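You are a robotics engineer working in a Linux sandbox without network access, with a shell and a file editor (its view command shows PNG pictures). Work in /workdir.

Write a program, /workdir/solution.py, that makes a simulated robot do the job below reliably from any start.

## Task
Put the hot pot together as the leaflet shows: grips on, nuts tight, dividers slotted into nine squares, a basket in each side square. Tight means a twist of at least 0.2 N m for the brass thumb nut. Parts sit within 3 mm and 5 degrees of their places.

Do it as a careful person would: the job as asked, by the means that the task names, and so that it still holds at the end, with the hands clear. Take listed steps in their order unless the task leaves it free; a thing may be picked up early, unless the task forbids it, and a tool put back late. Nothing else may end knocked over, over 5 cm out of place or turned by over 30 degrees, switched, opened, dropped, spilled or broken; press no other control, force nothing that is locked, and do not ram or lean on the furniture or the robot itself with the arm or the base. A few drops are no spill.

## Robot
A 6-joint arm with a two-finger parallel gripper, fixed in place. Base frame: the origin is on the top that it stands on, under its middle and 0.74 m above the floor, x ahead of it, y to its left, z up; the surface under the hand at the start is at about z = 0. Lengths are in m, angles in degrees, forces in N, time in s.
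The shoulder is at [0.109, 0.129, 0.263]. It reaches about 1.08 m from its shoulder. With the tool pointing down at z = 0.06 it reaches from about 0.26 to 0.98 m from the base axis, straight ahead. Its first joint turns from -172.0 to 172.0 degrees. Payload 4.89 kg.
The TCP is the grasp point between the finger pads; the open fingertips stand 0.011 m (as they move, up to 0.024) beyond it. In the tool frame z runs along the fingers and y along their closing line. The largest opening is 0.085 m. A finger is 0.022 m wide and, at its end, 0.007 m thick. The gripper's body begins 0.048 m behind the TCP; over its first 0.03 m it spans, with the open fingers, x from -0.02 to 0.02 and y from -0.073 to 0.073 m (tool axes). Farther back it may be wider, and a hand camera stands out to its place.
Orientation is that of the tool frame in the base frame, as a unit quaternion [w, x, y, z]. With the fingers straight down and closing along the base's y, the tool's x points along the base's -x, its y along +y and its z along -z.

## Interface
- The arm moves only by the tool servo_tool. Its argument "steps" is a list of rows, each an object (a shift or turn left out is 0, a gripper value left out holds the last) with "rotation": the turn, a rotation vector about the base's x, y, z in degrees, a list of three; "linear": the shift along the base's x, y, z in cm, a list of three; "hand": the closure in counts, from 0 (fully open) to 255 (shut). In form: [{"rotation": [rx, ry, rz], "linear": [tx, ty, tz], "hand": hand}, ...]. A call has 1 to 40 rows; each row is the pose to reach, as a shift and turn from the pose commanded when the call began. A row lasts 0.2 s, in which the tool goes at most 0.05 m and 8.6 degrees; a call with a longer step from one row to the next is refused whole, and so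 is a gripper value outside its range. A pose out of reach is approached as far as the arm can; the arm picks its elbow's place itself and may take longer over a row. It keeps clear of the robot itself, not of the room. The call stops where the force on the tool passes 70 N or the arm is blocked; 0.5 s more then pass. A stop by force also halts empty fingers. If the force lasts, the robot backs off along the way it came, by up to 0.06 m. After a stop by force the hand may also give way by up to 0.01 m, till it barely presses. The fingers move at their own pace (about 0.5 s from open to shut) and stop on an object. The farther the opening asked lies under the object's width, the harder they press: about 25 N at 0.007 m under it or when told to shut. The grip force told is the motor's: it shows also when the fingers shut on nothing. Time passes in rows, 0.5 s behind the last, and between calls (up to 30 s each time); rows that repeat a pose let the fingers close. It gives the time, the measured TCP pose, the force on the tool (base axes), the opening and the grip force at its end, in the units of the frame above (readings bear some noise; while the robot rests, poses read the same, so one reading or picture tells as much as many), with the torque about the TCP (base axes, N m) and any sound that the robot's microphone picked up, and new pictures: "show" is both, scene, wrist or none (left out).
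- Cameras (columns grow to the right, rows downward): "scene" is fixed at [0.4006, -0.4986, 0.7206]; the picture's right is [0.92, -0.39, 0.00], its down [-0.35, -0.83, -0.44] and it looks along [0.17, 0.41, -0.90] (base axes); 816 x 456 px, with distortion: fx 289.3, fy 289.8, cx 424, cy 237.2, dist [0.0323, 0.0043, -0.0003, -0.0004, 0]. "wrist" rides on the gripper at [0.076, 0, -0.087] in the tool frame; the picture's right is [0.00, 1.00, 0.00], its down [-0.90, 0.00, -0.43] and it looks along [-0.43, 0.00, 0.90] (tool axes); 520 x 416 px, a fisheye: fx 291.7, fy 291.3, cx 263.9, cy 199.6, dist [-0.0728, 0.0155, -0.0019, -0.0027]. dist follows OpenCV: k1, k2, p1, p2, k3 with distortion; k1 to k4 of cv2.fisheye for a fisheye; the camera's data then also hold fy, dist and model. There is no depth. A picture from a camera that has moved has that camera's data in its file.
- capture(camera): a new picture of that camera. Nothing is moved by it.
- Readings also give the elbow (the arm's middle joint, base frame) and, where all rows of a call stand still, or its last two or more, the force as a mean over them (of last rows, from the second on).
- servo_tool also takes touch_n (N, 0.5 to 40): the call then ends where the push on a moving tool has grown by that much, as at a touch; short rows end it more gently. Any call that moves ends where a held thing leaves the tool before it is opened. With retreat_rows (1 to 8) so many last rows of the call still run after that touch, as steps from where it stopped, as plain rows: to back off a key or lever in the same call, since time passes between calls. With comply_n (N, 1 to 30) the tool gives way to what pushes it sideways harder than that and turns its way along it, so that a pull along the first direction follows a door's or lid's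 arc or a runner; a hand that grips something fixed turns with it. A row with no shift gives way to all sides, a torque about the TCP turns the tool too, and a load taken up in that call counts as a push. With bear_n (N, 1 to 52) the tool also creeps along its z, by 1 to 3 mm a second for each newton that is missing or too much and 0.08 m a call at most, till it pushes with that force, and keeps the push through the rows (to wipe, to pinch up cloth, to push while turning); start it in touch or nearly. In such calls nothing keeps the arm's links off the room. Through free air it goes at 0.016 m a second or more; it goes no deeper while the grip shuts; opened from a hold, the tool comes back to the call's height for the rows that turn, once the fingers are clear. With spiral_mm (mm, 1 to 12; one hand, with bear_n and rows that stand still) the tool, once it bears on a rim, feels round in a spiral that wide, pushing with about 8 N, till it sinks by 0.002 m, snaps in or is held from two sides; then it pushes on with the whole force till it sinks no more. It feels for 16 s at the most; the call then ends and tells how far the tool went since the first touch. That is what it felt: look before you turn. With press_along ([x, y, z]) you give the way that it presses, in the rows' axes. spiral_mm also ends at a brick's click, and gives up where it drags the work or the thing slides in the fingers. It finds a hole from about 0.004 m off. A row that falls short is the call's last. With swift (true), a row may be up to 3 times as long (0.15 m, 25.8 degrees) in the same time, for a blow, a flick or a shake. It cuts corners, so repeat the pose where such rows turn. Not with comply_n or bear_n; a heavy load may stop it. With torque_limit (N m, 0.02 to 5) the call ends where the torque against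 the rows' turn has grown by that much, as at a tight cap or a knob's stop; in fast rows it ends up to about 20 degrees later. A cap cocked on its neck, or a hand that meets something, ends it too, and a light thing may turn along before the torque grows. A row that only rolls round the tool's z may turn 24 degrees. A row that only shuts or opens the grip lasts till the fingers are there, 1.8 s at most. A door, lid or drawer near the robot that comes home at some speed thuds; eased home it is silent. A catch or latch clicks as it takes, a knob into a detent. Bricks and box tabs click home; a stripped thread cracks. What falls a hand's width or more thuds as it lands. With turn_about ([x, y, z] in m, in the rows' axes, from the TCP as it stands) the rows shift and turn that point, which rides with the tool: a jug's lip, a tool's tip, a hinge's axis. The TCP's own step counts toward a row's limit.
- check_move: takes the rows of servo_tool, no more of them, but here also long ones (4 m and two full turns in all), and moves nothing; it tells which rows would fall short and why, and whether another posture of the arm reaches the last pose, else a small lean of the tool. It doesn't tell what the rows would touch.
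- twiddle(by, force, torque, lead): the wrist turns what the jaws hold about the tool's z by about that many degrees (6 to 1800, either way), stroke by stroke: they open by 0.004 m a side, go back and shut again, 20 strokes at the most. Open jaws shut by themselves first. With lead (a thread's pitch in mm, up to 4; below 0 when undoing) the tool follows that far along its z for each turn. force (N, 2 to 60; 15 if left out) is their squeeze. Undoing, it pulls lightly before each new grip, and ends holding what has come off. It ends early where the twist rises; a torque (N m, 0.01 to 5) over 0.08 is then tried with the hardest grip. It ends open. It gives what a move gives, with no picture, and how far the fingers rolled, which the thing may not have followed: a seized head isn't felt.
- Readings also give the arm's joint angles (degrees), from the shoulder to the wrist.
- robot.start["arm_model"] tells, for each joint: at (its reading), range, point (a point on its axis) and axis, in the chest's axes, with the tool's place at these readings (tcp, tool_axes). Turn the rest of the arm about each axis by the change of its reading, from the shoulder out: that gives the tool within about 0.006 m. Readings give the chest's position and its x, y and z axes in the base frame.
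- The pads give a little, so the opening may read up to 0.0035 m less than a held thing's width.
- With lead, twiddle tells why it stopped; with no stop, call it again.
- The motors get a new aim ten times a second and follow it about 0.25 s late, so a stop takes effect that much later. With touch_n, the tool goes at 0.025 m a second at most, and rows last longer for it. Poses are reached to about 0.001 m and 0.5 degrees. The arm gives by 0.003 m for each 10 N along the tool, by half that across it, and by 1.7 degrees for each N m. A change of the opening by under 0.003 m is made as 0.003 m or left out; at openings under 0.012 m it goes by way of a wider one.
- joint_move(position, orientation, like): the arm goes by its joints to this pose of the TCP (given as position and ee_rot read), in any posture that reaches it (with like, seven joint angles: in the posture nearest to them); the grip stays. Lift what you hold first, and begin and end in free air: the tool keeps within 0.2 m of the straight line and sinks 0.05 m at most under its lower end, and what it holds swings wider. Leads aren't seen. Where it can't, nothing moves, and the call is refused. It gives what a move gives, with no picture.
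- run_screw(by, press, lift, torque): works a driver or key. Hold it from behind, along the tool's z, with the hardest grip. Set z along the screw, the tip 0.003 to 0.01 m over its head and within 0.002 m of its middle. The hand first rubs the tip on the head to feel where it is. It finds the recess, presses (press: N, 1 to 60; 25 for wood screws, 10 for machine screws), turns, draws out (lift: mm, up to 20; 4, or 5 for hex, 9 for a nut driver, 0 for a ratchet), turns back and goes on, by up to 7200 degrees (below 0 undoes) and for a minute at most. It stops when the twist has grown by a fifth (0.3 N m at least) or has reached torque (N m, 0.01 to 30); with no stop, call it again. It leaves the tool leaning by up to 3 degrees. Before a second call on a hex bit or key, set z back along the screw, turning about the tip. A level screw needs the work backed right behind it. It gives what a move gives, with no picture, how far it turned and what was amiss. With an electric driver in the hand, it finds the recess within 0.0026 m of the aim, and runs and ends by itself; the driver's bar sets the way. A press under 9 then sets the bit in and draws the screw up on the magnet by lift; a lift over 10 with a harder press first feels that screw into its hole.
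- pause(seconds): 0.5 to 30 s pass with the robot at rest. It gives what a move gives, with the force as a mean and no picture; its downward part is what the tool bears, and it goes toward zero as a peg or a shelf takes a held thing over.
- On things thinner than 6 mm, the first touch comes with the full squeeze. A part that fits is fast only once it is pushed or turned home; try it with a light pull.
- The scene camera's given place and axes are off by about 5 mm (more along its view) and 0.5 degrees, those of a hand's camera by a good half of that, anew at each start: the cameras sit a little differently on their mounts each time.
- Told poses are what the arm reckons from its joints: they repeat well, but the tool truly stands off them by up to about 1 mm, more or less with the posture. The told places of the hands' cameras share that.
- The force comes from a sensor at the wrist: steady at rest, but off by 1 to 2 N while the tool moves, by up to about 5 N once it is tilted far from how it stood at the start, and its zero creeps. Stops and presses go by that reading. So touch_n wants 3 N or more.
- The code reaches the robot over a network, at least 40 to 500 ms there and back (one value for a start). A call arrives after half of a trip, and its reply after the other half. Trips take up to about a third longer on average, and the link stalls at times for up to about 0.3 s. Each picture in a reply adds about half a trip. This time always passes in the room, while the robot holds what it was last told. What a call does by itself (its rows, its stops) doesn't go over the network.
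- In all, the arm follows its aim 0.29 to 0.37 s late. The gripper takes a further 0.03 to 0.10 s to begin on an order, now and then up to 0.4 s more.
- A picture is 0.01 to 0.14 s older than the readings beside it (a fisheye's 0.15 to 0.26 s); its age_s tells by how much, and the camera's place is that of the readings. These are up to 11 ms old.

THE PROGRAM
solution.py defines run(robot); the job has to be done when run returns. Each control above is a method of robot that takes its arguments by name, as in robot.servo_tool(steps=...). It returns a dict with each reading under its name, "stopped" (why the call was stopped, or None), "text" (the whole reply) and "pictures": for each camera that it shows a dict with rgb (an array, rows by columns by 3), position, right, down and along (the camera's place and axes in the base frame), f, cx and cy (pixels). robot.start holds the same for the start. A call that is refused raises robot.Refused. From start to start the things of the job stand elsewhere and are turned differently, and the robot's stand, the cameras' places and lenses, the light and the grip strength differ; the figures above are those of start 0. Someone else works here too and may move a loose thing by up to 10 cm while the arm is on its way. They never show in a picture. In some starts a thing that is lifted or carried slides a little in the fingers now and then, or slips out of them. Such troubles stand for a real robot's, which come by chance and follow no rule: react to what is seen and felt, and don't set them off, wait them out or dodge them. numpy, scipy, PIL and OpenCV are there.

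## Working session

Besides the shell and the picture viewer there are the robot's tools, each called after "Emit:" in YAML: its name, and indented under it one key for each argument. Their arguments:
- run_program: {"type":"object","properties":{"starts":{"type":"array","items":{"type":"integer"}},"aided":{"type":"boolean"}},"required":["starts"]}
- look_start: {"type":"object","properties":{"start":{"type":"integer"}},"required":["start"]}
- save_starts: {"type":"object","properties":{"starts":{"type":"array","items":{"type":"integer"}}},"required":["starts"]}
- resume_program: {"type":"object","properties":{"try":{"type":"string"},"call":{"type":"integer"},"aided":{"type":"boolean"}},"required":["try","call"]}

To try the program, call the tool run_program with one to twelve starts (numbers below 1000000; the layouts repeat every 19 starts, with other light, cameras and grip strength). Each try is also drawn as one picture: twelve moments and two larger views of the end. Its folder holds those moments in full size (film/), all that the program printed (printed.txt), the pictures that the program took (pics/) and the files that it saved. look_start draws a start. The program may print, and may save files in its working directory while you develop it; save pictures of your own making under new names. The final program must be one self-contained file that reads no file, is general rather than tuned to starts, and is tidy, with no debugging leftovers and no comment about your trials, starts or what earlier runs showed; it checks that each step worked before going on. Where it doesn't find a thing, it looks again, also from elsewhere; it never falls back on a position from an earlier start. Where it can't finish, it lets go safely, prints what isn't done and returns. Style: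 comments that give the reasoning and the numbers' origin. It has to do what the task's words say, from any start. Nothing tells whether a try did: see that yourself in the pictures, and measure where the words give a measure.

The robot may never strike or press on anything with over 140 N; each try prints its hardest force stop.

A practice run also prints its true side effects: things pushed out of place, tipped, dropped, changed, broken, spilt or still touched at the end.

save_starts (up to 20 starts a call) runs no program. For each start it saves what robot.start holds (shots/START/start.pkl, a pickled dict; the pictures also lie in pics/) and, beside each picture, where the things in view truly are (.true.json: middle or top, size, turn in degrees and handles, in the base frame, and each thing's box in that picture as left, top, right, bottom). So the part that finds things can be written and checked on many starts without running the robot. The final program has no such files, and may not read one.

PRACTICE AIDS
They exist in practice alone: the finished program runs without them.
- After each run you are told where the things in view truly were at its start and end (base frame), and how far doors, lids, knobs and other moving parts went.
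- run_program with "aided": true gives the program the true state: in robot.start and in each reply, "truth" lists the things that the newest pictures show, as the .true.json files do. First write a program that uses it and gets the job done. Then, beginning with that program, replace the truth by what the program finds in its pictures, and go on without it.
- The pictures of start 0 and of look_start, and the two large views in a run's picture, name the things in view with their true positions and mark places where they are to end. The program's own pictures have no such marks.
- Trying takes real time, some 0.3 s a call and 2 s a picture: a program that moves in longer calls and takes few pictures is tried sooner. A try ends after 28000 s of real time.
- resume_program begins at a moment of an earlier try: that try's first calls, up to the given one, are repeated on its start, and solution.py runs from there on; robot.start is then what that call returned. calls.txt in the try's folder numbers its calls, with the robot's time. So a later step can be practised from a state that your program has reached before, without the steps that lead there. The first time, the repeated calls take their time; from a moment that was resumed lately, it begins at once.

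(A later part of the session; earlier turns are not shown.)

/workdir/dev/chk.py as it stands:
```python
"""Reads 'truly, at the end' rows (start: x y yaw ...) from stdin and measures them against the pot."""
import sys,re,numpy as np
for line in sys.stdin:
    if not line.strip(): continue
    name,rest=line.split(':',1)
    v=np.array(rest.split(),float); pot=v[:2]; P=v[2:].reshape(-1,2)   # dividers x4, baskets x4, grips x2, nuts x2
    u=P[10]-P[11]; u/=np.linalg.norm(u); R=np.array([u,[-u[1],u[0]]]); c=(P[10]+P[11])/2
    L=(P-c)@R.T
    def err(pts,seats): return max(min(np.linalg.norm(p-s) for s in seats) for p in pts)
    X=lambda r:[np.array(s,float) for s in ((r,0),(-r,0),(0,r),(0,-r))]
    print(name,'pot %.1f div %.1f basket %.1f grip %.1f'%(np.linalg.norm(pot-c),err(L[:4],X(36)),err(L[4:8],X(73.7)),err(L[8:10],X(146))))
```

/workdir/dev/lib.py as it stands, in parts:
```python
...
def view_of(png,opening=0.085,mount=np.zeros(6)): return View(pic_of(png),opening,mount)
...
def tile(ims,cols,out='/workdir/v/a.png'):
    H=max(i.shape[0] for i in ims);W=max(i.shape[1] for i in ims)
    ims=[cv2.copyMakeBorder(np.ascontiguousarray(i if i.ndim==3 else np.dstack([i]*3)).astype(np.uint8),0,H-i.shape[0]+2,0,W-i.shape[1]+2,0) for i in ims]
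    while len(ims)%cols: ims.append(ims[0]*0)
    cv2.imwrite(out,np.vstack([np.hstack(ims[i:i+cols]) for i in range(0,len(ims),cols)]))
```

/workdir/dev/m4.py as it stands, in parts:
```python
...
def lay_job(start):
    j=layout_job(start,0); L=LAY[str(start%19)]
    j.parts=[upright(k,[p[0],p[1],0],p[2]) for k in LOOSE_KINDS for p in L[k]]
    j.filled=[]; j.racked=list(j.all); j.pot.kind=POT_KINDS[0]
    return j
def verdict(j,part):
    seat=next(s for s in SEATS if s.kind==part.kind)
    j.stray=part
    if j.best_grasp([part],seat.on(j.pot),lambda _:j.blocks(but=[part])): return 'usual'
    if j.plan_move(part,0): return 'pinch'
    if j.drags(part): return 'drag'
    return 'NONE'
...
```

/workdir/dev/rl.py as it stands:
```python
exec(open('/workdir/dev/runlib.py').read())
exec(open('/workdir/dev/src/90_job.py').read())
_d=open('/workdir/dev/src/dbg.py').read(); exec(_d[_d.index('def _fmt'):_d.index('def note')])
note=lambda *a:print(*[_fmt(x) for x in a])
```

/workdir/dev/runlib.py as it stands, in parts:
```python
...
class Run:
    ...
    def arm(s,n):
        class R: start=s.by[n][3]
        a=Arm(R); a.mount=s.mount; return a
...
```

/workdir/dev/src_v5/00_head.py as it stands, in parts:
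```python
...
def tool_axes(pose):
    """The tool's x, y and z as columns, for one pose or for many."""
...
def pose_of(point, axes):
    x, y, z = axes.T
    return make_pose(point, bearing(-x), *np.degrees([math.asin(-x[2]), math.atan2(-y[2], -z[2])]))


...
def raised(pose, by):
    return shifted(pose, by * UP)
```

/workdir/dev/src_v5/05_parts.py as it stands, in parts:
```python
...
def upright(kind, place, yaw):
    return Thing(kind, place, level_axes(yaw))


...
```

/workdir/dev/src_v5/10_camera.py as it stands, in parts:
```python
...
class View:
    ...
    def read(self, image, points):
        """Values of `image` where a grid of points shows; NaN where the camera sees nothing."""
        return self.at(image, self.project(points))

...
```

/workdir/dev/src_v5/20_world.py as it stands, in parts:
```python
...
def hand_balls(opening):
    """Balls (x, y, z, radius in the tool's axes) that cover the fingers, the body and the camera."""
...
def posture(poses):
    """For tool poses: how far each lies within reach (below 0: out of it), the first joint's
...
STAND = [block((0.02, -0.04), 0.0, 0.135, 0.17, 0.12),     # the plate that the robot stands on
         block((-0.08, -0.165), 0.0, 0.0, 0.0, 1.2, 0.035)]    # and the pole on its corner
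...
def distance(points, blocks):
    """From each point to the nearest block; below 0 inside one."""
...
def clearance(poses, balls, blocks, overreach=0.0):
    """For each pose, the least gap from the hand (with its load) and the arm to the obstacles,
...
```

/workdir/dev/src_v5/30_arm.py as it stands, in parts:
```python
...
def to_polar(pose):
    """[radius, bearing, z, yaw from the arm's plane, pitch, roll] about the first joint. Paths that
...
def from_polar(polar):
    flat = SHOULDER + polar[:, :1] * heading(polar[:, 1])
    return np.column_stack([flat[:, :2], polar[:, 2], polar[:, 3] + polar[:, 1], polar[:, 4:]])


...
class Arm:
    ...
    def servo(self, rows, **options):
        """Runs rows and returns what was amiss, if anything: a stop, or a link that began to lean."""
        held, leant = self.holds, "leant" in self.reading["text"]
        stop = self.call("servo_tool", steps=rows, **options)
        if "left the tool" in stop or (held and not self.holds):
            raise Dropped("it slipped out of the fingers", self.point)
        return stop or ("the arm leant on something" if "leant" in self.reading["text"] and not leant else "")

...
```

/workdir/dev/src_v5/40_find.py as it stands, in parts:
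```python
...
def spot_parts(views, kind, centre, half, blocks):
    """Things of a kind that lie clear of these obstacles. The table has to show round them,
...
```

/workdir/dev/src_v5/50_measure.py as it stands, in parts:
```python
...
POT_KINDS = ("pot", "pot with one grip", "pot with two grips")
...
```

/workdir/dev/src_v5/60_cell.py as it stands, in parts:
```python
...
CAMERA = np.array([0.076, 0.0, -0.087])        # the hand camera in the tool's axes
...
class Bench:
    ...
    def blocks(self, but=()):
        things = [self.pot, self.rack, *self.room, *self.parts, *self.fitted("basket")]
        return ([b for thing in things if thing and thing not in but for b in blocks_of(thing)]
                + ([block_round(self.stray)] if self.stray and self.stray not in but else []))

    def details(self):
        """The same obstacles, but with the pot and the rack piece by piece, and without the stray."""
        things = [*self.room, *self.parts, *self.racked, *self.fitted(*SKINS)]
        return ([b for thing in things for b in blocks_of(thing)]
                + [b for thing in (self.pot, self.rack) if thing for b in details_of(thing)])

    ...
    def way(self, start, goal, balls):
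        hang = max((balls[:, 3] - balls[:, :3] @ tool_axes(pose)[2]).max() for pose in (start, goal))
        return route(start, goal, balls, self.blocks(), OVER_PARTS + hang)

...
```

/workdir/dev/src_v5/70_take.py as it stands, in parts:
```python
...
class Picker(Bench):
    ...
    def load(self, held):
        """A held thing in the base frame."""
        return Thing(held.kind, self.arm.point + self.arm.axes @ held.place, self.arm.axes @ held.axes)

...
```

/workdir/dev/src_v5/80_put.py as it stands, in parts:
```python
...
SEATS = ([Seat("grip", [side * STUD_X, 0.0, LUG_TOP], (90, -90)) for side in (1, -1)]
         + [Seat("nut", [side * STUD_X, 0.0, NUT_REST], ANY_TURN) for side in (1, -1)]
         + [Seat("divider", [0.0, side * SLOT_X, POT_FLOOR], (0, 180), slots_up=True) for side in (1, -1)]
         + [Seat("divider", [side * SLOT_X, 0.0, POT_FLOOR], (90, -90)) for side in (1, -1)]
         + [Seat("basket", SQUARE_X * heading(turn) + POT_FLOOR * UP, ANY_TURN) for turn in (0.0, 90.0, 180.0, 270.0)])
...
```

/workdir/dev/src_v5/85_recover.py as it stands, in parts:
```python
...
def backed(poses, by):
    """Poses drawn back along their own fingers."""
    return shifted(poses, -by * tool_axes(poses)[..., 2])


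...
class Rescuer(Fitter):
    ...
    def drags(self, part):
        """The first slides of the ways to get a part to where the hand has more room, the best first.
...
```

Emit:
run_program:
  starts: [139,140,141,142,143,144,145,146,147,148,149,150]

```text
start 139: the program ran to its end; ended at 1813 s after 591 calls; force stops 0; side effects: none; picture: runs/078_start139/film.png
truly, at the start (base frame, m): hot pot middle [0.318, -0.536, 0.042], turned -78.0 degrees; divider middle [0.298, -0.181, 0.039], turned 19.0 degrees; divider middle [0.311, -0.218, 0.039], turned 19.0 degrees; divider middle [0.325, -0.256, 0.039], turned 19.0 degrees; divider middle [0.338, -0.294, 0.039], turned 19.0 degrees; dipping basket middle [0.09, -0.549, 0.055], turned -34.0 degrees; dipping basket middle [0.328, -0.817, 0.055], turned -67.0 degrees; dipping basket middle [0.28, -0.935, 0.055], turned -144.0 degrees; dipping basket middle [0.4, -0.945, 0.055], turned 0.0 degrees; wooden grip middle [0.105, -0.729, 0.007], turned 89.0 degrees; wooden grip middle [0.474, -0.826, 0.007], turned 64.0 degrees; brass thumb nut middle [0.206, -0.965, 0.007], turned -5.0 degrees; brass thumb nut middle [0.036, -0.797, 0.007], turned 76.0 degrees
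truly, at the end (base frame, m): hot pot middle [0.318, -0.534, 0.042], turned -78.0 degrees; divider middle [0.354, -0.526, 0.033], turned -78.0 degrees; divider middle [0.283, -0.541, 0.033], turned -78.0 degrees; divider middle [0.326, -0.568, 0.033], turned 12.0 degrees; divider middle [0.311, -0.499, 0.033], turned 12.0 degrees; dipping basket middle [0.248, -0.548, 0.059], turned -22.0 degrees; dipping basket middle [0.303, -0.462, 0.059], turned -56.0 degrees; dipping basket middle [0.332, -0.605, 0.059], turned -132.0 degrees; dipping basket middle [0.39, -0.519, 0.059], turned -61.0 degrees; wooden grip middle [0.289, -0.391, 0.065], turned 102.0 degrees; wooden grip middle [0.348, -0.677, 0.065], turned 101.0 degrees; brass thumb nut middle [0.348, -0.677, 0.079], turned -1.0 degrees; brass thumb nut middle [0.289, -0.391, 0.079], turned 94.0 degrees; leaflet middle [0.593, -0.556, 0.133], turned -94.0 degrees; divider rack middle [0.318, -0.237, 0.014], turned -71.0 degrees
Setback: the jaws shut to 0.0 mm, which is no grip
Setback: the basket does not sit in its place
Setback: the basket does not sit in its place

start 140: the program ran to its end; ended at 1243 s after 433 calls; force stops 0; side effects: none; picture: runs/078_start140/film.png
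truly, at the start (base frame, m): hot pot middle [0.269, 0.568, 0.042], turned 19.0 degrees; divider middle [0.337, 0.203, 0.039], turned -156.0 degrees; divider middle [0.321, 0.239, 0.039], turned -156.0 degrees; divider middle [0.304, 0.276, 0.039], turned -156.0 degrees; divider middle [0.288, 0.312, 0.039], turned -156.0 degrees; dipping basket middle [0.195, 0.868, 0.055], turned -129.0 degrees; dipping basket middle [0.314, 0.803, 0.055], turned 118.0 degrees; dipping basket middle [0.214, 0.774, 0.055], turned 93.0 degrees; dipping basket middle [0.297, 0.95, 0.055], turned 38.0 degrees; wooden grip middle [0.032, 0.87, 0.007], turned -113.0 degrees; wooden grip middle [0.056, 0.982, 0.007], turned 168.0 degrees; brass thumb nut middle [-0.057, 0.834, 0.007], turned 29.0 degrees; brass thumb nut middle [0.114, 0.803, 0.007], turned -71.0 degrees; leaflet middle [-0.063, 0.545, 0.133], turned 96.0 degrees
truly, at the end (base frame, m): hot pot middle [0.27, 0.566, 0.042], turned 19.0 degrees; divider middle [0.281, 0.532, 0.033], turned -161.0 degrees; divider middle [0.258, 0.6, 0.033], turned -161.0 degrees; divider middle [0.304, 0.578, 0.033], turned -71.0 degrees; divider middle [0.235, 0.555, 0.033], turned -71.0 degrees; dipping basket middle [0.339, 0.59, 0.059], turned -140.0 degrees; dipping basket middle [0.201, 0.542, 0.059], turned 122.0 degrees; dipping basket middle [0.246, 0.636, 0.059], turned 82.0 degrees; dipping basket middle [0.292, 0.496, 0.059], turned 27.0 degrees; wooden grip middle [0.408, 0.614, 0.065], turned -161.0 degrees; wooden grip middle [0.132, 0.519, 0.065], turned -161.0 degrees; brass thumb nut middle [0.132, 0.519, 0.079], turned 6.0 degrees; brass thumb nut middle [0.408, 0.614, 0.079], turned -108.0 degrees; divider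 rack middle [0.313, 0.257, 0.014], turned 114.0 degrees; leaflet middle [-0.063, 0.545, 0.133], turned 96.0 degrees

start 141: the program ran to its end; ended at 1390 s after 467 calls; force stops 0; side effects: none; picture: runs/078_start141/film.png
truly, at the start (base frame, m): hot pot middle [0.515, -0.179, 0.042], turned 40.0 degrees; divider middle [0.358, 0.134, 0.039], turned 52.0 degrees; divider middle [0.389, 0.109, 0.039], turned 52.0 degrees; divider middle [0.421, 0.085, 0.039], turned 52.0 degrees; divider middle [0.452, 0.06, 0.039], turned 52.0 degrees; dipping basket middle [0.715, -0.346, 0.055], turned -134.0 degrees; dipping basket middle [0.803, -0.452, 0.055], turned -124.0 degrees; dipping basket middle [0.575, -0.417, 0.055], turned -144.0 degrees; dipping basket middle [0.915, -0.453, 0.055], turned 145.0 degrees; wooden grip middle [0.747, -0.244, 0.007], turned -55.0 degrees; wooden grip middle [0.864, -0.352, 0.007], turned 44.0 degrees; brass thumb nut middle [0.902, -0.294, 0.007], turned -160.0 degrees; brass thumb nut middle [0.802, -0.167, 0.007], turned -60.0 degrees
truly, at the end (base frame, m): hot pot middle [0.514, -0.176, 0.042], turned 40.0 degrees; divider middle [0.537, -0.204, 0.033], turned 40.0 degrees; divider middle [0.491, -0.149, 0.033], turned 40.0 degrees; divider middle [0.486, -0.2, 0.033], turned -50.0 degrees; divider middle [0.542, -0.154, 0.033], turned 130.0 degrees; dipping basket middle [0.467, -0.121, 0.059], turned -125.0 degrees; dipping basket middle [0.569, -0.129, 0.059], turned -114.0 degrees; dipping basket middle [0.457, -0.223, 0.059], turned -134.0 degrees; dipping basket middle [0.56, -0.233, 0.059], turned 140.0 degrees; wooden grip middle [0.626, -0.082, 0.065], turned 40.0 degrees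; wooden grip middle [0.403, -0.271, 0.065], turned 40.0 degrees; brass thumb nut middle [0.625, -0.082, 0.079], turned -161.0 degrees; brass thumb nut middle [0.402, -0.271, 0.079], turned -91.0 degrees; leaflet middle [0.824, 0.025, 0.133], turned -45.0 degrees; divider rack middle [0.405, 0.097, 0.014], turned -38.0 degrees

start 142: the program ran to its end; ended at 1391 s after 460 calls; force stops 0; side effects: none; picture: runs/078_start142/film.png
truly, at the start (base frame, m): hot pot middle [0.531, -0.15, 0.042], turned -40.0 degrees; divider middle [0.316, 0.155, 0.039], turned 43.0 degrees; divider middle [0.344, 0.126, 0.039], turned 43.0 degrees; divider middle [0.371, 0.097, 0.039], turned 43.0 degrees; divider middle [0.399, 0.068, 0.039], turned 43.0 degrees; dipping basket middle [0.74, -0.397, 0.055], turned -170.0 degrees; dipping basket middle [0.67, -0.476, 0.055], turned -138.0 degrees; dipping basket middle [0.974, -0.349, 0.055], turned 170.0 degrees; dipping basket middle [0.816, -0.457, 0.055], turned 142.0 degrees; wooden grip middle [0.408, -0.305, 0.007], turned -92.0 degrees; wooden grip middle [0.651, -0.334, 0.007], turned 131.0 degrees; brass thumb nut middle [0.752, -0.231, 0.007], turned 129.0 degrees; brass thumb nut middle [0.938, -0.476, 0.007], turned -110.0 degrees
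truly, at the end (base frame, m): hot pot middle [0.53, -0.15, 0.042], turned -41.0 degrees; divider middle [0.507, -0.177, 0.033], turned -41.0 degrees; divider middle [0.553, -0.122, 0.033], turned -41.0 degrees; divider middle [0.557, -0.173, 0.033], turned 50.0 degrees; divider middle [0.503, -0.126, 0.033], turned 49.0 degrees; dipping basket middle [0.586, -0.199, 0.059], turned -166.0 degrees; dipping basket middle [0.475, -0.102, 0.059], turned -119.0 degrees; dipping basket middle [0.577, -0.094, 0.059], turned 174.0 degrees; dipping basket middle [0.483, -0.205, 0.059], turned 145.0 degrees; wooden grip middle [0.42, -0.055, 0.065], turned -41.0 degrees; wooden grip middle [0.642, -0.245, 0.065], turned 139.0 degrees; brass thumb nut middle [0.42, -0.055, 0.079], turned 121.0 degrees; brass thumb nut middle [0.641, -0.246, 0.079], turned -116.0 degrees; leaflet middle [0.744, 0.002, 0.133], turned -46.0 degrees; divider rack middle [0.358, 0.111, 0.014], turned -47.0 degrees

start 143: the program ran to its end; ended at 1515 s after 493 calls; force stops 0; side effects: none; picture: runs/078_start143/film.png
truly, at the start (base frame, m): hot pot middle [0.564, -0.165, 0.042], turned -117.0 degrees; divider middle [0.327, 0.089, 0.039], turned 83.0 degrees; divider middle [0.366, 0.085, 0.039], turned 83.0 degrees; divider middle [0.406, 0.08, 0.039], turned 83.0 degrees; divider middle [0.446, 0.075, 0.039], turned 83.0 degrees; dipping basket middle [0.598, -0.507, 0.055], turned -2.0 degrees; dipping basket middle [0.762, -0.635, 0.055], turned -25.0 degrees; dipping basket middle [0.921, -0.305, 0.055], turned 56.0 degrees; dipping basket middle [0.731, -0.294, 0.055], turned -20.0 degrees; wooden grip middle [0.82, -0.244, 0.007], turned -172.0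 degrees; wooden grip middle [0.714, -0.439, 0.007], turned 34.0 degrees; brass thumb nut middle [1.004, -0.384, 0.007], turned -78.0 degrees; brass thumb nut middle [0.843, -0.343, 0.007], turned -155.0 degrees; divider rack middle [0.386, 0.082, 0.014], turned -7.0 degrees
truly, at the end (base frame, m): hot pot middle [0.56, -0.163, 0.042], turned -117.0 degrees; divider middle [0.593, -0.179, 0.033], turned 63.0 degrees; divider middle [0.528, -0.147, 0.033], turned 63.0 degrees; divider middle [0.545, -0.196, 0.033], turned -27.0 degrees; divider middle [0.576, -0.131, 0.033], turned 153.0 degrees; dipping basket middle [0.593, -0.099, 0.059], turned 33.0 degrees; dipping basket middle [0.625, -0.197, 0.059], turned -7.0 degrees; dipping basket middle [0.525, -0.229, 0.059], turned 44.0 degrees; dipping basket middle [0.495, -0.13, 0.059], turned -17.0 degrees; wooden grip middle [0.627, -0.034, 0.065], turned 63.0 degrees; wooden grip middle [0.494, -0.293, 0.065], turned 63.0 degrees; brass thumb nut middle [0.494, -0.293, 0.079], turned -103.0 degrees; brass thumb nut middle [0.626, -0.033, 0.079], turned -146.0 degrees; leaflet middle [0.882, -0.034, 0.133], turned -46.0 degrees
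Setback: the jaws shut to 0.0 mm, which is no grip

start 144: the program ran to its end; ended at 1490 s after 522 calls; force stops 0; side effects: none; picture: runs/078_start144/film.png
truly, at the start (base frame, m): hot pot middle [0.561, -0.169, 0.042], turned 59.0 degrees; divider middle [0.328, 0.05, 0.039], turned 53.0 degrees; divider middle [0.36, 0.026, 0.039], turned 53.0 degrees; divider middle [0.392, 0.002, 0.039], turned 53.0 degrees; divider middle [0.424, -0.022, 0.039], turned 53.0 degrees; dipping basket middle [0.718, -0.611, 0.055], turned -124.0 degrees; dipping basket middle [0.793, -0.442, 0.055], turned 141.0 degrees; dipping basket middle [0.81, -0.301, 0.055], turned -34.0 degrees; dipping basket middle [0.588, -0.446, 0.055], turned -49.0 degrees; wooden grip middle [0.981, -0.302, 0.007], turned -32.0 degrees; wooden grip middle [0.871, -0.363, 0.007], turned 175.0 degrees; brass thumb nut middle [0.866, -0.465, 0.007], turned 89.0 degrees; brass thumb nut middle [0.648, -0.347, 0.007], turned 48.0 degrees; divider rack middle [0.376, 0.014, 0.014], turned -37.0 degrees; leaflet middle [0.82, -0.005, 0.133], turned -46.0 degrees
truly, at the end (base frame, m): hot pot middle [0.559, -0.168, 0.042], turned 59.0 degrees; divider middle [0.528, -0.149, 0.033], turned 59.0 degrees; divider middle [0.59, -0.186, 0.033], turned 59.0 degrees; divider middle [0.541, -0.198, 0.033], turned -31.0 degrees; divider middle [0.577, -0.137, 0.033], turned 149.0 degrees; dipping basket middle [0.622, -0.204, 0.059], turned -110.0 degrees; dipping basket middle [0.497, -0.129, 0.059], turned 155.0 degrees; dipping basket middle [0.596, -0.106, 0.059], turned -19.0 degrees; dipping basket middle [0.521, -0.231, 0.059], turned -35.0 degrees; wooden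 grip middle [0.483, -0.292, 0.065], turned -121.0 degrees; wooden grip middle [0.635, -0.043, 0.065], turned -121.0 degrees; brass thumb nut middle [0.483, -0.293, 0.079], turned 61.0 degrees; brass thumb nut middle [0.635, -0.043, 0.079], turned 61.0 degrees; leaflet middle [0.82, -0.005, 0.133], turned -46.0 degrees; divider rack middle [0.376, 0.014, 0.014], turned -37.0 degrees
Setback: the jaws shut to 73.2 mm, which is no grip

start 145: the program ran to its end; ended at 1664 s after 444 calls; force stops 0; side effects: none; picture: runs/078_start145/film.png
truly, at the start (base frame, m): 
truly, at the end (base frame, m): hot pot middle [0.297, -0.406, 0.042], turned 15.0 degrees; divider middle [0.306, -0.441, 0.033], turned 15.0 degrees; divider middle [0.288, -0.372, 0.033], turned 15.0 degrees; divider middle [0.262, -0.416, 0.033], turned -75.0 degrees; divider middle [0.331, -0.398, 0.033], turned 104.0 degrees; dipping basket middle [0.225, -0.425, 0.059], turned 21.0 degrees; dipping basket middle [0.367, -0.388, 0.059], turned -167.0 degrees; dipping basket middle [0.315, -0.477, 0.059], turned 44.0 degrees; dipping basket middle [0.278, -0.335, 0.059], turned 33.0 degrees; wooden grip middle [0.156, -0.444, 0.065], turned -165.0 degrees; wooden grip middle [0.439, -0.369, 0.065], turned -165.0 degrees; brass thumb nut middle [0.156, -0.443, 0.079], turned -85.0 degrees; brass thumb nut middle [0.438, -0.369, 0.079], turned 134.0 degrees; leaflet middle [0.611, -0.457, 0.133], turned -92.0 degrees; divider rack middle [0.363, -0.146, 0.014], turned -87.0 degrees

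start 146: the program ran to its end; ended at 1547 s after 451 calls; force stops 0; side effects: none; picture: runs/078_start146/film.png
truly, at the start (base frame, m): hot pot middle [0.309, -0.487, 0.042], turned -174.0 degrees; divider middle [0.261, -0.105, 0.039], turned 24.0 degrees; divider middle [0.277, -0.142, 0.039], turned 24.0 degrees; divider middle [0.294, -0.178, 0.039], turned 24.0 degrees; divider middle [0.31, -0.215, 0.039], turned 24.0 degrees; dipping basket middle [0.288, -0.782, 0.055], turned 91.0 degrees; dipping basket middle [0.149, -0.704, 0.055], turned -44.0 degrees; dipping basket middle [0.297, -0.683, 0.055], turned 116.0 degrees; dipping basket middle [0.388, -0.908, 0.055], turned -175.0 degrees; wooden grip middle [0.196, -0.841, 0.007], turned 37.0 degrees; wooden grip middle [0.492, -0.836, 0.007], turned -4.0 degrees; brass thumb nut middle [0.485, -0.715, 0.007], turned 93.0 degrees; brass thumb nut middle [0.39, -0.678, 0.007], turned 154.0 degrees; divider rack middle [0.285, -0.16, 0.014], turned -66.0 degrees; leaflet middle [0.612, -0.395, 0.133], turned -87.0 degrees
truly, at the end (base frame, m): hot pot middle [0.308, -0.485, 0.042], turned -175.0 degrees; divider middle [0.306, -0.449, 0.033], turned 5.0 degrees; divider middle [0.311, -0.521, 0.033], turned 5.0 degrees; divider middle [0.273, -0.489, 0.033], turned -86.0 degrees; divider middle [0.345, -0.483, 0.033], turned 94.0 degrees; dipping basket middle [0.381, -0.479, 0.059], turned 110.0 degrees; dipping basket middle [0.303, -0.413, 0.059], turned -24.0 degrees; dipping basket middle [0.235, -0.489, 0.059], turned 120.0 degrees; dipping basket middle [0.313, -0.557, 0.059], turned -170.0 degrees; wooden grip middle [0.454, -0.473, 0.065], turned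 5.0 degrees; wooden grip middle [0.163, -0.497, 0.065], turned -175.0 degrees; brass thumb nut middle [0.162, -0.497, 0.079], turned 3.0 degrees; brass thumb nut middle [0.453, -0.473, 0.079], turned 170.0 degrees; leaflet middle [0.612, -0.395, 0.133], turned -87.0 degrees

start 147: the program ran to its end; ended at 1649 s after 530 calls; force stops 0; side effects: none; picture: runs/078_start147/film.png
truly, at the start (base frame, m): hot pot middle [0.606, 0.189, 0.042], turned -136.0 degrees; divider middle [0.805, 0.515, 0.039], turned -21.0 degrees; divider middle [0.791, 0.477, 0.039], turned -21.0 degrees; divider middle [0.777, 0.44, 0.039], turned -21.0 degrees; divider middle [0.762, 0.402, 0.039], turned -21.0 degrees; dipping basket middle [0.467, 0.33, 0.055], turned -132.0 degrees; dipping basket middle [0.551, -0.178, 0.055], turned 119.0 degrees; dipping basket middle [0.558, -0.074, 0.055], turned 42.0 degrees; dipping basket middle [0.311, -0.12, 0.055], turned 56.0 degrees; wooden grip middle [0.267, -0.236, 0.007], turned -122.0 degrees; wooden grip middle [0.406, 0.012, 0.007], turned -141.0 degrees; brass thumb nut middle [0.258, 0.155, 0.007], turned 161.0 degrees; brass thumb nut middle [0.488, 0.023, 0.007], turned 99.0 degrees; leaflet middle [0.812, 0.052, 0.133], turned -136.0 degrees
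truly, at the end (base frame, m): hot pot middle [0.603, 0.189, 0.042], turned -137.0 degrees; divider middle [0.578, 0.216, 0.033], turned -137.0 degrees; divider middle [0.627, 0.163, 0.033], turned -137.0 degrees; divider middle [0.576, 0.165, 0.033], turned -47.0 degrees; divider middle [0.629, 0.214, 0.033], turned -47.0 degrees; dipping basket middle [0.549, 0.139, 0.059], turned -149.0 degrees; dipping basket middle [0.652, 0.135, 0.059], turned 132.0 degrees; dipping basket middle [0.553, 0.243, 0.059], turned 70.0 degrees; dipping basket middle [0.657, 0.239, 0.059], turned 69.0 degrees; wooden grip middle [0.496, 0.09, 0.065], turned 43.0 degrees; wooden grip middle [0.709, 0.289, 0.065], turned -137.0 degrees; brass thumb nut middle [0.496, 0.089, 0.079], turned 141.0 degrees; brass thumb nut middle [0.709, 0.289, 0.079], turned 106.0 degrees; leaflet middle [0.812, 0.052, 0.133], turned -136.0 degrees; divider rack middle [0.784, 0.459, 0.014], turned -111.0 degrees
Setback: the jaws shut to 0.0 mm, which is no nut
Setback: the hand cannot get at the nut where it lies
Setback: a move ended early: out of reach

start 148: the program ran to its end; ended at 1470 s after 483 calls; force stops 0; side effects: none; picture: runs/078_start148/film.png
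truly, at the start (base frame, m): 
truly, at the end (base frame, m): hot pot middle [0.33, -0.442, 0.042], turned -91.0 degrees; divider middle [0.294, -0.442, 0.033], turned -91.0 degrees; divider middle [0.366, -0.443, 0.033], turned -91.0 degrees; divider middle [0.33, -0.478, 0.033], turned -1.0 degrees; divider middle [0.33, -0.406, 0.033], turned -1.0 degrees; dipping basket middle [0.33, -0.369, 0.059], turned 34.0 degrees; dipping basket middle [0.403, -0.443, 0.059], turned 17.0 degrees; dipping basket middle [0.256, -0.441, 0.059], turned -87.0 degrees; dipping basket middle [0.328, -0.516, 0.059], turned 126.0 degrees; wooden grip middle [0.333, -0.297, 0.065], turned 89.0 degrees; wooden grip middle [0.327, -0.588, 0.065], turned 89.0 degrees; brass thumb nut middle [0.327, -0.588, 0.079], turned 106.0 degrees; brass thumb nut middle [0.332, -0.296, 0.079], turned -105.0 degrees; leaflet middle [0.599, -0.448, 0.133], turned -92.0 degrees; divider rack middle [0.33, -0.126, 0.014], turned -88.0 degrees
Setback: it slipped out of the fingers

start 149: the program ran to its end; ended at 1393 s after 460 calls; force stops 0; side effects: none; picture: runs/078_start149/film.png
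truly, at the start (base frame, m): hot pot middle [0.204, 0.557, 0.042], turned -170.0 degrees; divider middle [0.295, 0.946, 0.039], turned -3.0 degrees; divider middle [0.293, 0.906, 0.039], turned -3.0 degrees; divider middle [0.291, 0.866, 0.039], turned -3.0 degrees; divider middle [0.289, 0.826, 0.039], turned -3.0 degrees; dipping basket middle [0.308, 0.072, 0.055], turned -171.0 degrees; dipping basket middle [0.126, 0.347, 0.055], turned 104.0 degrees; dipping basket middle [0.442, 0.437, 0.055], turned -107.0 degrees; dipping basket middle [0.232, 0.259, 0.055], turned -6.0 degrees; wooden grip middle [0.468, 0.115, 0.007], turned -124.0 degrees; wooden grip middle [0.326, 0.322, 0.007], turned 41.0 degrees; brass thumb nut middle [0.398, 0.345, 0.007], turned -118.0 degrees; brass thumb nut middle [0.291, 0.18, 0.007], turned -177.0 degrees
truly, at the end (base frame, m): hot pot middle [0.202, 0.554, 0.042], turned -170.0 degrees; divider middle [0.209, 0.518, 0.033], turned 10.0 degrees; divider middle [0.197, 0.589, 0.033], turned 10.0 degrees; divider middle [0.168, 0.548, 0.033], turned -80.0 degrees; divider middle [0.238, 0.561, 0.033], turned -81.0 degrees; dipping basket middle [0.214, 0.483, 0.059], turned -146.0 degrees; dipping basket middle [0.189, 0.628, 0.059], turned 99.0 degrees; dipping basket middle [0.274, 0.566, 0.059], turned -82.0 degrees; dipping basket middle [0.132, 0.541, 0.059], turned 18.0 degrees; wooden grip middle [0.346, 0.579, 0.065], turned -170.0 degrees; wooden grip middle [0.059, 0.53, 0.065], turned 10.0 degrees; brass thumb nut middle [0.059, 0.529, 0.079], turned -87.0 degrees; brass thumb nut middle [0.346, 0.579, 0.079], turned -161.0 degrees; leaflet middle [0.613, 0.539, 0.133], turned -91.0 degrees

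start 150: the program ran to its end; ended at 1522 s after 491 calls; force stops 0; side effects: none; picture: runs/078_start150/film.png
truly, at the start (base frame, m): hot pot middle [0.305, -0.45, 0.042], turned -90.0 degrees; divider middle [0.41, -0.084, 0.039], turned -13.0 degrees; divider middle [0.402, -0.123, 0.039], turned -13.0 degrees; divider middle [0.393, -0.162, 0.039], turned -13.0 degrees; divider middle [0.384, -0.201, 0.039], turned -13.0 degrees; dipping basket middle [0.46, -0.578, 0.055], turned 1.0 degrees; dipping basket middle [0.459, -0.842, 0.055], turned -35.0 degrees; dipping basket middle [0.135, -0.514, 0.055], turned -48.0 degrees; dipping basket middle [0.211, -0.785, 0.055], turned -65.0 degrees; wooden grip middle [0.324, -0.758, 0.007], turned 76.0 degrees; wooden grip middle [0.366, -0.949, 0.007], turned -68.0 degrees; brass thumb nut middle [0.305, -0.849, 0.007], turned 55.0 degrees; brass thumb nut middle [0.106, -0.799, 0.007], turned 121.0 degrees
truly, at the end (base frame, m): hot pot middle [0.305, -0.449, 0.042], turned -90.0 degrees; divider middle [0.341, -0.449, 0.033], turned -90.0 degrees; divider middle [0.268, -0.449, 0.033], turned -90.0 degrees; divider middle [0.304, -0.485, 0.033], turned 0.0 degrees; divider middle [0.305, -0.414, 0.033], turned 0.0 degrees; dipping basket middle [0.232, -0.45, 0.059], turned -14.0 degrees; dipping basket middle [0.378, -0.448, 0.059], turned -20.0 degrees; dipping basket middle [0.305, -0.523, 0.059], turned -33.0 degrees; dipping basket middle [0.304, -0.377, 0.059], turned -50.0 degrees; wooden grip middle [0.304, -0.304, 0.065], turned 90.0 degrees; wooden grip middle [0.305, -0.595, 0.065], turned 90.0 degrees; brass thumb nut middle [0.305, -0.303, 0.079], turned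 57.0 degrees; brass thumb nut middle [0.305, -0.595, 0.079], turned 126.0 degrees; leaflet middle [0.612, -0.466, 0.133], turned -92.0 degrees; divider rack middle [0.397, -0.143, 0.014], turned -102.0 degrees
Setback: it slipped out of the fingers
```

```bash
cd /workdir/dev; python3 chk.py <<'E'
139: 318 -534 354 -526 283 -541 326 -568 311 -499 248 -548 303 -462 332 -605 390 -519 289 -391 348 -677 348 -677 289 -391
140: 270 566 281 532 258 600 304 578 235 555 339 590 201 542 246 636 292 496 408 614 132 519 132 519 408 614
141: 514 -176 537 -204 491 -149 486 -200 542 -154 467 -121 569 -129 457 -223 560 -233 626 -82 403 -271 625 -82 402 -271
142: 530 -150 507 -177 553 -122 557 -173 503 -126 586 -199 475 -102 577 -94 483 -205 420 -55 642 -245 420 -55 641 -246
143: 560 -163 593 -179 528 -147 545 -196 576 -131 593 -99 625 -197 525 -229 495 -130 627 -34 494 -293 494 -293 626 -33
144: 559 -168 528 -149 590 -186 541 -198 577 -137 622 -204 497 -129 596 -106 521 -231 483 -292 635 -43 483 -293 635 -43
145: 297 -406 306 -441 288 -372 262 -416 331 -398 225 -425 367 -388 315 -477 278 -335 156 -444 439 -369 156 -443 438 -369
146: 308 -485 306 -449 311 -521 273 -489 345 -483 381 -479 303 -413 235 -489 313 -557 454 -473 163 -497 162 -497 453 -473
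147: 603 189 578 216 627 163 576 165 629 214 549 139 652 135 553 243 657 239 496 90 709 289 496 89 709 289
148: 330 -442 294 -442 366 -443 330 -478 330 -406 330 -369 403 -443 256 -441 328 -516 333 -297 327 -588 327 -588 332 -296
149: 202 554 209 518 197 589 168 548 238 561 214 483 189 628 274 566 132 541 346 579 59 530 59 529 346 579
150: 305 -449 341 -449 268 -449 304 -485 305 -414 232 -450 378 -448 305 -523 304 -377 304 -304 305 -595 305 -303 305 -595
E
python3 - <<'E'
import glob,json,os
for p in sorted(glob.glob('/workdir/runs/078_start147/pics/*_wrist.json'),key=lambda p:int(os.path.basename(p).split('_')[0]))[22:62]:
    d=json.load(open(p)); print(os.path.basename(p)[:3],[round(x,2) for x in d['position']],end='; ')
E
```

```text
139 pot 0.5 div 1.3 basket 1.9 grip 0.0
140 pot 0.5 div 1.0 basket 2.1 grip 0.1
141 pot 0.7 div 1.3 basket 1.4 grip 1.1
142 pot 0.7 div 1.6 basket 1.8 grip 1.4
143 pot 0.0 div 1.6 basket 1.8 grip 1.5
144 pot 0.0 div 1.0 basket 2.3 grip 0.8
145 pot 0.0 div 1.4 basket 1.5 grip 1.0
146 pot 0.5 div 1.9 basket 2.3 grip 1.0
147 pot 0.5 div 0.8 basket 1.0 grip 0.9
148 pot 0.5 div 1.1 basket 1.0 grip 1.4
149 pot 0.5 div 1.0 basket 2.1 grip 1.1
150 pot 0.0 div 1.0 basket 2.0 grip 1.4
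089 [0.56, 0.24, 0.31]; 093 [0.65, 0.14, 0.31]; 098 [0.27, -0.24, 0.33]; 102 [0.33, -0.27, 0.18]; 110 [0.33, -0.28, 0.12]; 115 [0.45, 0.14, 0.21]; 124 [0.45, 0.14, 0.24]; 128 [0.56, 0.24, 0.31]; 131 [0.65, 0.14, 0.31]; 134 [0.26, 0.15, 0.33]; 137 [0.26, 0.11, 0.2]; 153 [0.61, 0.12, 0.31]; 155 [0.3, 0.04, 0.34]; 158 [0.37, 0.11, 0.34]; 162 [0.3, 0.27, 0.34]; 165 [0.14, 0.2, 0.34]; 167 [0.18, 0.13, 0.21]; 171 [0.34, 0.06, 0.12]; 175 [0.24, 0.28, 0.16]; 178 [0.14, 0.27, 0.16]; 193 [0.57, 0.25, 0.31]; 195 [0.24, 0.28, 0.16]; 199 [0.18, 0.13, 0.21]; 202 [0.34, 0.06, 0.12]; 207 [0.29, 0.25, 0.16]; 210 [0.65, 0.24, 0.31]; 213 [0.56, 0.14, 0.31]; 216 [0.49, 0.02, 0.33]; 220 [0.49, 0.07, 0.2]; 227 [0.49, 0.07, 0.13]; 230 [0.7, 0.34, 0.23]; 263 [0.65, 0.24, 0.31]; 266 [0.56, 0.14, 0.31]; 268 [0.2, 0.15, 0.33]; 271 [0.2, 0.14, 0.21]; 279 [0.2, 0.14, 0.14]; 282 [0.49, 0.08, 0.24]; 284 [0.56, 0.14, 0.31]; 286 [0.49, 0.08, 0.24]; 320 [0.57, 0.24, 0.31]; 
```

View /workdir/runs/078_start147/film.png

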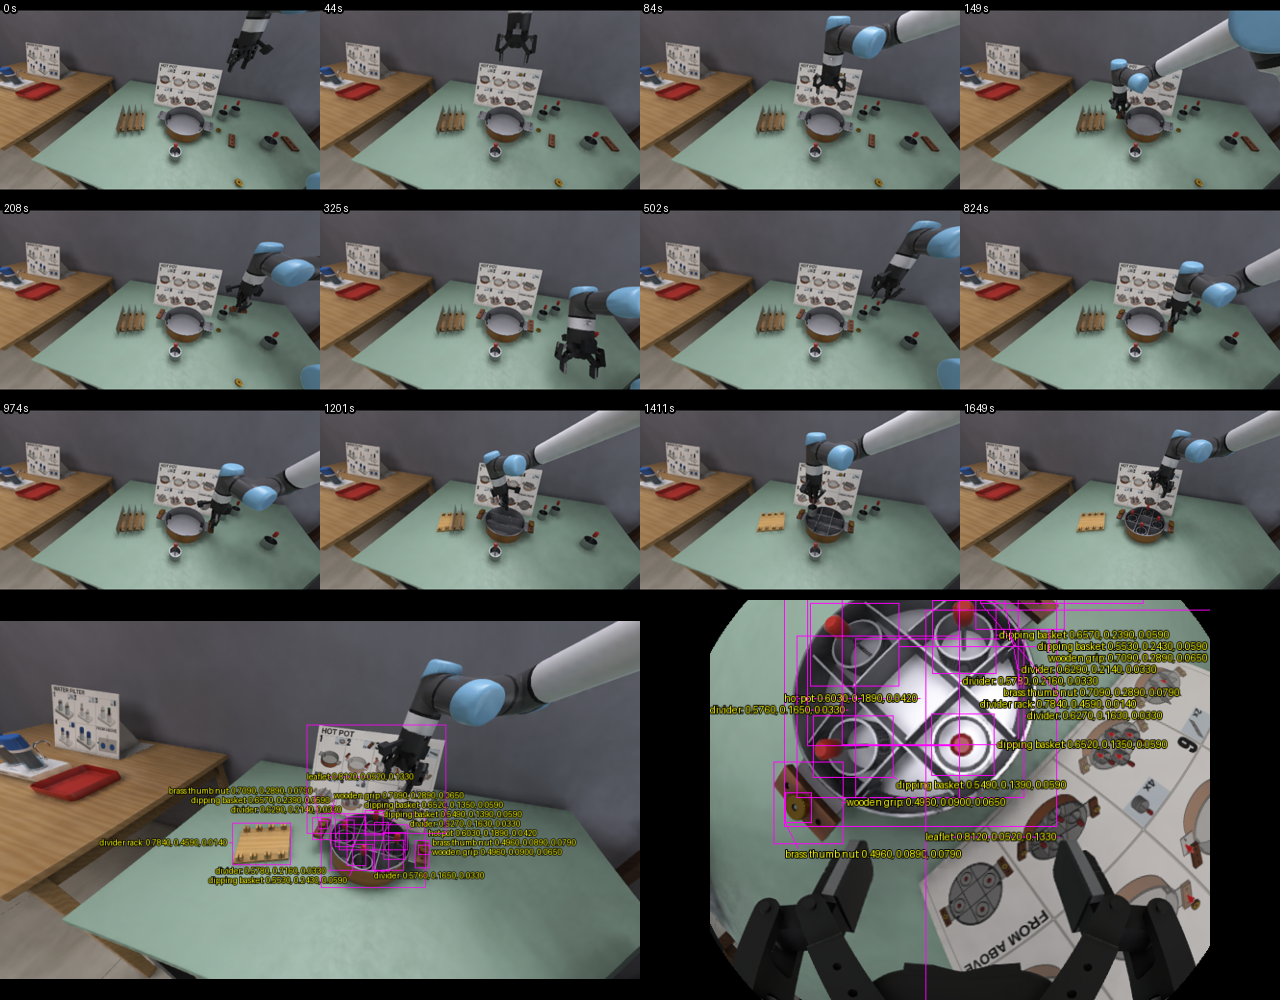

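```bash
cd /workdir/dev; cat > m8.py <<'E'
exec(open('/workdir/dev/m4.py').read().split("if __name__")[0])
def full_verdict(j,part):
    v=verdict(j,part)
    if v=='drag':
        for opening,poses,there in j.drags(part)[:6]:
            near=backed(poses[0],0.03); goals=np.array([raised(near,l) for l in (0.05,0.075,0.1,0.13)]); balls=hand_balls(opening)
            for g in goals[clearance(goals,balls,j.blocks())>0.002]:
                if j.way(j.arm.pose,g,balls) is not None: return v
        return 'Xway'
    return v
if __name__=='__main__':
    start=int(sys.argv[1]); kind=sys.argv[2]; j=lay_job(start); j.filled=list(SEATS[:2]); j.parts=[p for p in j.parts if p.kind=='basket']
    for y in np.arange(0.28,-0.3,-0.04):
        row=''
        for x in np.arange(0.10,0.33,0.025):
            q=upright(kind,[x,y,0],30.0); j.stray=None
            row+=' '+('#' if distance(q.skin,j.details()+STAND).min()<0.002 else full_verdict(j,q)[0])
        print('%5.2f'%y,row,flush=True)
E
(timeout 500 python3 m8.py 109 nut > /tmp/m4_0.txt 2>&1 &) ; timeout 500 python3 m8.py 109 grip > /tmp/m4_1.txt 2>&1; sleep 20; paste /tmp/m4_0.txt /tmp/m4_1.txt
python3 - <<'E'
exec(open('/workdir/dev/rl.py').read())
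v=view_of('/workdir/runs/078_start147/pics/271_wrist.png',0.042)
ims=[cv2.imread('/workdir/runs/078_start147/pics/%s_wrist.png'%n) for n in ('137','268','271')]
tile(ims,3)
v=view_of('/workdir/runs/078_start147/pics/268_wrist.png',0.085)
print([(s,p) for s,p,y in spot_parts([v],'nut',np.array([0.2,0.15,0]),0.2,STAND)])
E
```

```text
 0.28  u u u u u u u u u u	 0.28  u u u u u u u u u u
 0.24  u u u u u u u u u u	 0.24  u u u u u u u u u u
 0.20  u u u u u u u u u u	 0.20  u u u u u u u u u u
 0.16  u u u u u u u u u u	 0.16  # # # # u u u u u u
 0.12  # # # u u u u u u u	 0.12  # # # # u u u u u u
 0.08  # # # u u u u u u u	 0.08  # # # # u u u u u u
 0.04  # # # u u u u u u u	 0.04  # # # # u u u u u u
 0.00  # # # u u u u u u u	 0.00  # # # # u u u u u u
-0.04  # # # u u u u u u u	-0.04  # # # # u u u u u u
-0.08  # # # u u p u p p u	-0.08  # # # # u d d d # #
-0.12  # # # p u p u # # #	-0.12  # # # # d d # # # #
-0.16  # # # u u u u u # u	-0.16  # # # # d d d # # #
-0.20  # # # u u u u u u u	-0.20  # # # # u u u u u u
-0.24  u u u u u u u u u u	-0.24  # # u u u u u u u u
-0.28  u u u u u u u u u u	-0.28  u u u u u u u u u u
[(0.9984282851219177, array([0.206, 0.156, 0.   ]))]
```

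View /workdir/v/a.png

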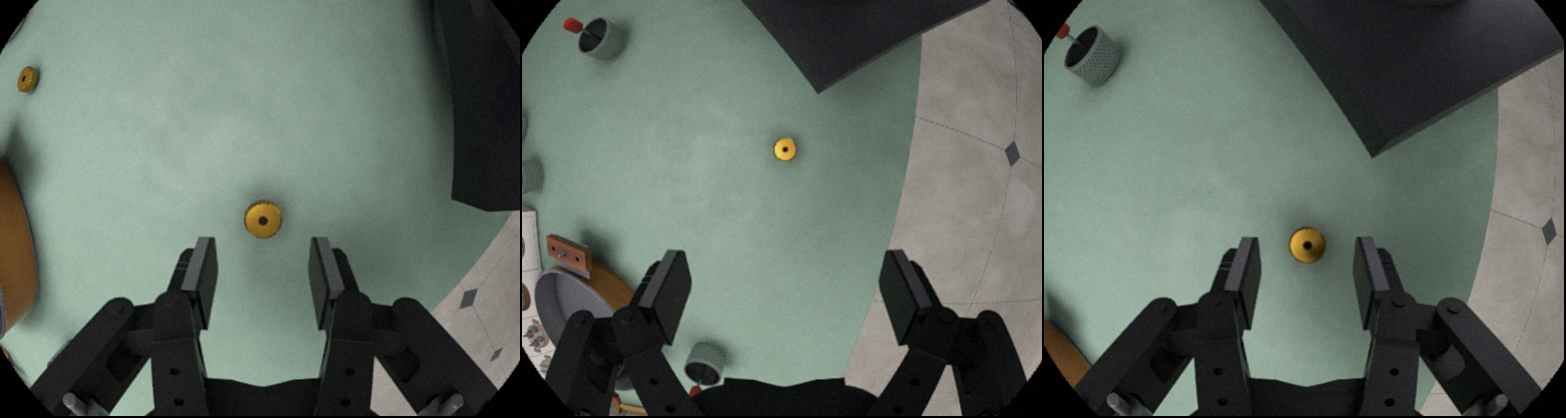

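```bash
cd /workdir/dev; cat > /tmp/a.py <<'E'
exec(open('/workdir/dev/m8.py').read().split("if __name__")[0])
def tool_of(png):
    d=json.load(open(png[:-4]+'.json')); r,dn,al=[np.array(d[k]) for k in ('right','down','along')]
    C=np.array([[0,1,0],[-0.9,0,-0.43],[-0.43,0,0.9]]); C=C/np.linalg.norm(C,axis=1)[:,None]
    A=np.array([r,dn,al]).T@C
    u,s,vt=np.linalg.svd(A); A=u@vt
    return pose_of(np.array(d['position'])-A@CAMERA,A)
j=lay_job(109); j.filled=list(SEATS[:2]); j.pot.kind=POT_KINDS[2]; j.parts=[p for p in j.parts if p.kind=='basket']+[upright('nut',[0.488,0.023,0],0)]
q=upright('nut',[0.206,0.156,0],0.0)
for n in ('167','171','175','178','193','195','199','202','207'):
    p=tool_of('/workdir/runs/078_start147/pics/%s_wrist.png'%n)
    j.arm.point,j.arm.axes,j.arm.opening=p[:3],tool_axes(p),0.085
    j.stray=q
    print(n,p.round(2),'spare %.3f'%posture(p[None])[0][0],'gap %.3f'%clearance(p[None],hand_balls(0.085),j.blocks())[0],to_polar(p).round(2),full_verdict(j,q))
E
python3 /tmp/a.py; sed -n 125,165p /workdir/runs/078_start147/calls.txt | tr '\n' ';' | sed 's/servo_tool//g'
```

```text
125 289.4 s ;126 293.5 s ;127 297.5 s ;128 301.5 s ;129 302.7 s ;130 307.6 s ;131 308.8 s ;132 314.4 s ;133 315.6 s ;134 320.4 s ;135 324.7 s ;136 325.9 s ;137 330.9 s ;138 335.5 s ;139 340.0 s ;140 341.2 s ;141 344.3 s ;142 345.5 s ;143 377.6 s ;144 379.8 s ;145 382.4 s ;146 384.6 s ;147 387.0 s ;148 389.4 s ;149 421.0 s ;150 423.4 s ;151 424.6 s ;152 426.2 s ;153 428.0 s ;154 431.6 s ;155 432.8 s ;156 436.5 s ;157 437.7 s ;158 443.1 s ;159 448.3 s ;160 449.5 s ;161 454.3 s ;162 458.8 s ;163 459.9 s ;164 465.1 s ;165 470.1 s ;Traceback (most recent call last):
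  File "/tmp/a.py", line 1, in <module>
    exec(open('/workdir/dev/m8.py').read().split("if __name__")[0])
    ~~~~^^^^^^^^^^^^^^^^^^^^^^^^^^^^^^^^^^^^^^^^^^^^^^^^^^^^^^^^^^^
  File "<string>", line 1
    exec(open('/workdir/dev/m4.py').read().split("
                                                 ^
SyntaxError: unterminated string literal (detected at line 1)
```

```bash
cd /workdir/dev; sed -i "1s/.*/exec(open('\/workdir\/dev\/m8.py').read().rsplit('if __name__',1)[0])/" /tmp/a.py; python3 /tmp/a.py
```

```text
167 [ 0.22  0.18  0.11 54.51 -4.94 -0.1 ] spare 0.002 gap 0.038 [ 0.24 48.2   0.11  6.31 -4.94 -0.1 ] usual
171 [  0.24   0.13   0.11 144.99  39.97   0.11] spare 0.002 gap 0.040 [  0.22  34.55   0.11 110.45  39.97   0.11] usual
175 [   0.21    0.18    0.12 -105.17   25.11    0.16] spare 0.053 gap 0.047 [   0.23   49.81    0.12 -154.97   25.11    0.16] usual
178 [  0.19   0.18   0.12 -60.19  24.67  -0.02] spare 0.004 gap 0.010 [   0.22   52.85    0.12 -113.04   24.67   -0.02] Xway
193 [  0.61   0.18   0.22 -60.08   0.04  -0.08] spare 0.206 gap 0.140 [  0.58  18.27   0.22 -78.35   0.04  -0.08] usual
195 [   0.21    0.18    0.12 -105.31   24.99   -0.11] spare 0.053 gap 0.047 [   0.23   49.69    0.12 -155.     24.99   -0.11] usual
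199 [ 0.22  0.18  0.11 54.7  -5.09 -0.15] spare 0.003 gap 0.039 [ 0.25 48.18  0.11  6.53 -5.09 -0.15] usual
202 [  0.25   0.13   0.11 144.9   39.94   0.14] spare 0.002 gap 0.041 [  0.22  34.38   0.11 110.52  39.94   0.14] usual
207 [   0.22    0.17    0.11 -130.07   24.7     0.25] spare 0.023 gap 0.065 [   0.24   47.29    0.11 -177.36   24.7     0.25] usual
```

```bash
cd /workdir/dev; cat >> /tmp/a.py <<'E'
p=tool_of('/workdir/runs/078_start147/pics/178_wrist.png')
balls=hand_balls(0.042); a=to_polar(p); B=j.blocks()
print('hang',(balls[:,3]-balls[:,:3]@tool_axes(p)[2]).max())
for dz in (0,0.02,0.04,0.06,0.1,0.15):
    row=[]
    for dr in (0,0.01,0.02,0.04,0.08,0.15,0.3):
        P=from_polar((a+[dr,0,dz,0,0,0])[None]); row.append('%6.3f/%6.3f'%(posture(P)[0][0],clearance(P,balls,B,0.004)[0]))
    print(dz,' '.join(row))
E
python3 /tmp/a.py | tail -7
```

```text
hang 0.024546968879449762
0  0.004/ 0.022  0.014/ 0.030  0.023/ 0.038  0.043/ 0.056  0.082/ 0.094  0.118/ 0.120  0.115/ 0.088
0.02  0.015/ 0.021  0.024/ 0.035  0.033/ 0.045  0.052/ 0.064  0.090/ 0.099  0.118/ 0.138  0.115/ 0.093
0.04  0.028/-0.012  0.036/ 0.003  0.045/ 0.017  0.062/ 0.044  0.099/ 0.092  0.118/ 0.145  0.115/ 0.098
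0.06  0.042/-0.038  0.050/-0.024  0.058/-0.010  0.074/ 0.018  0.109/ 0.068  0.118/ 0.142  0.115/ 0.105
0.1  0.072/-0.070  0.079/-0.061  0.086/-0.049  0.101/-0.023  0.121/ 0.028  0.118/ 0.107  0.115/ 0.129
0.15  0.111/-0.069  0.119/-0.075  0.125/-0.073  0.123/-0.055  0.121/-0.007  0.118/ 0.073  0.115/ 0.164
```

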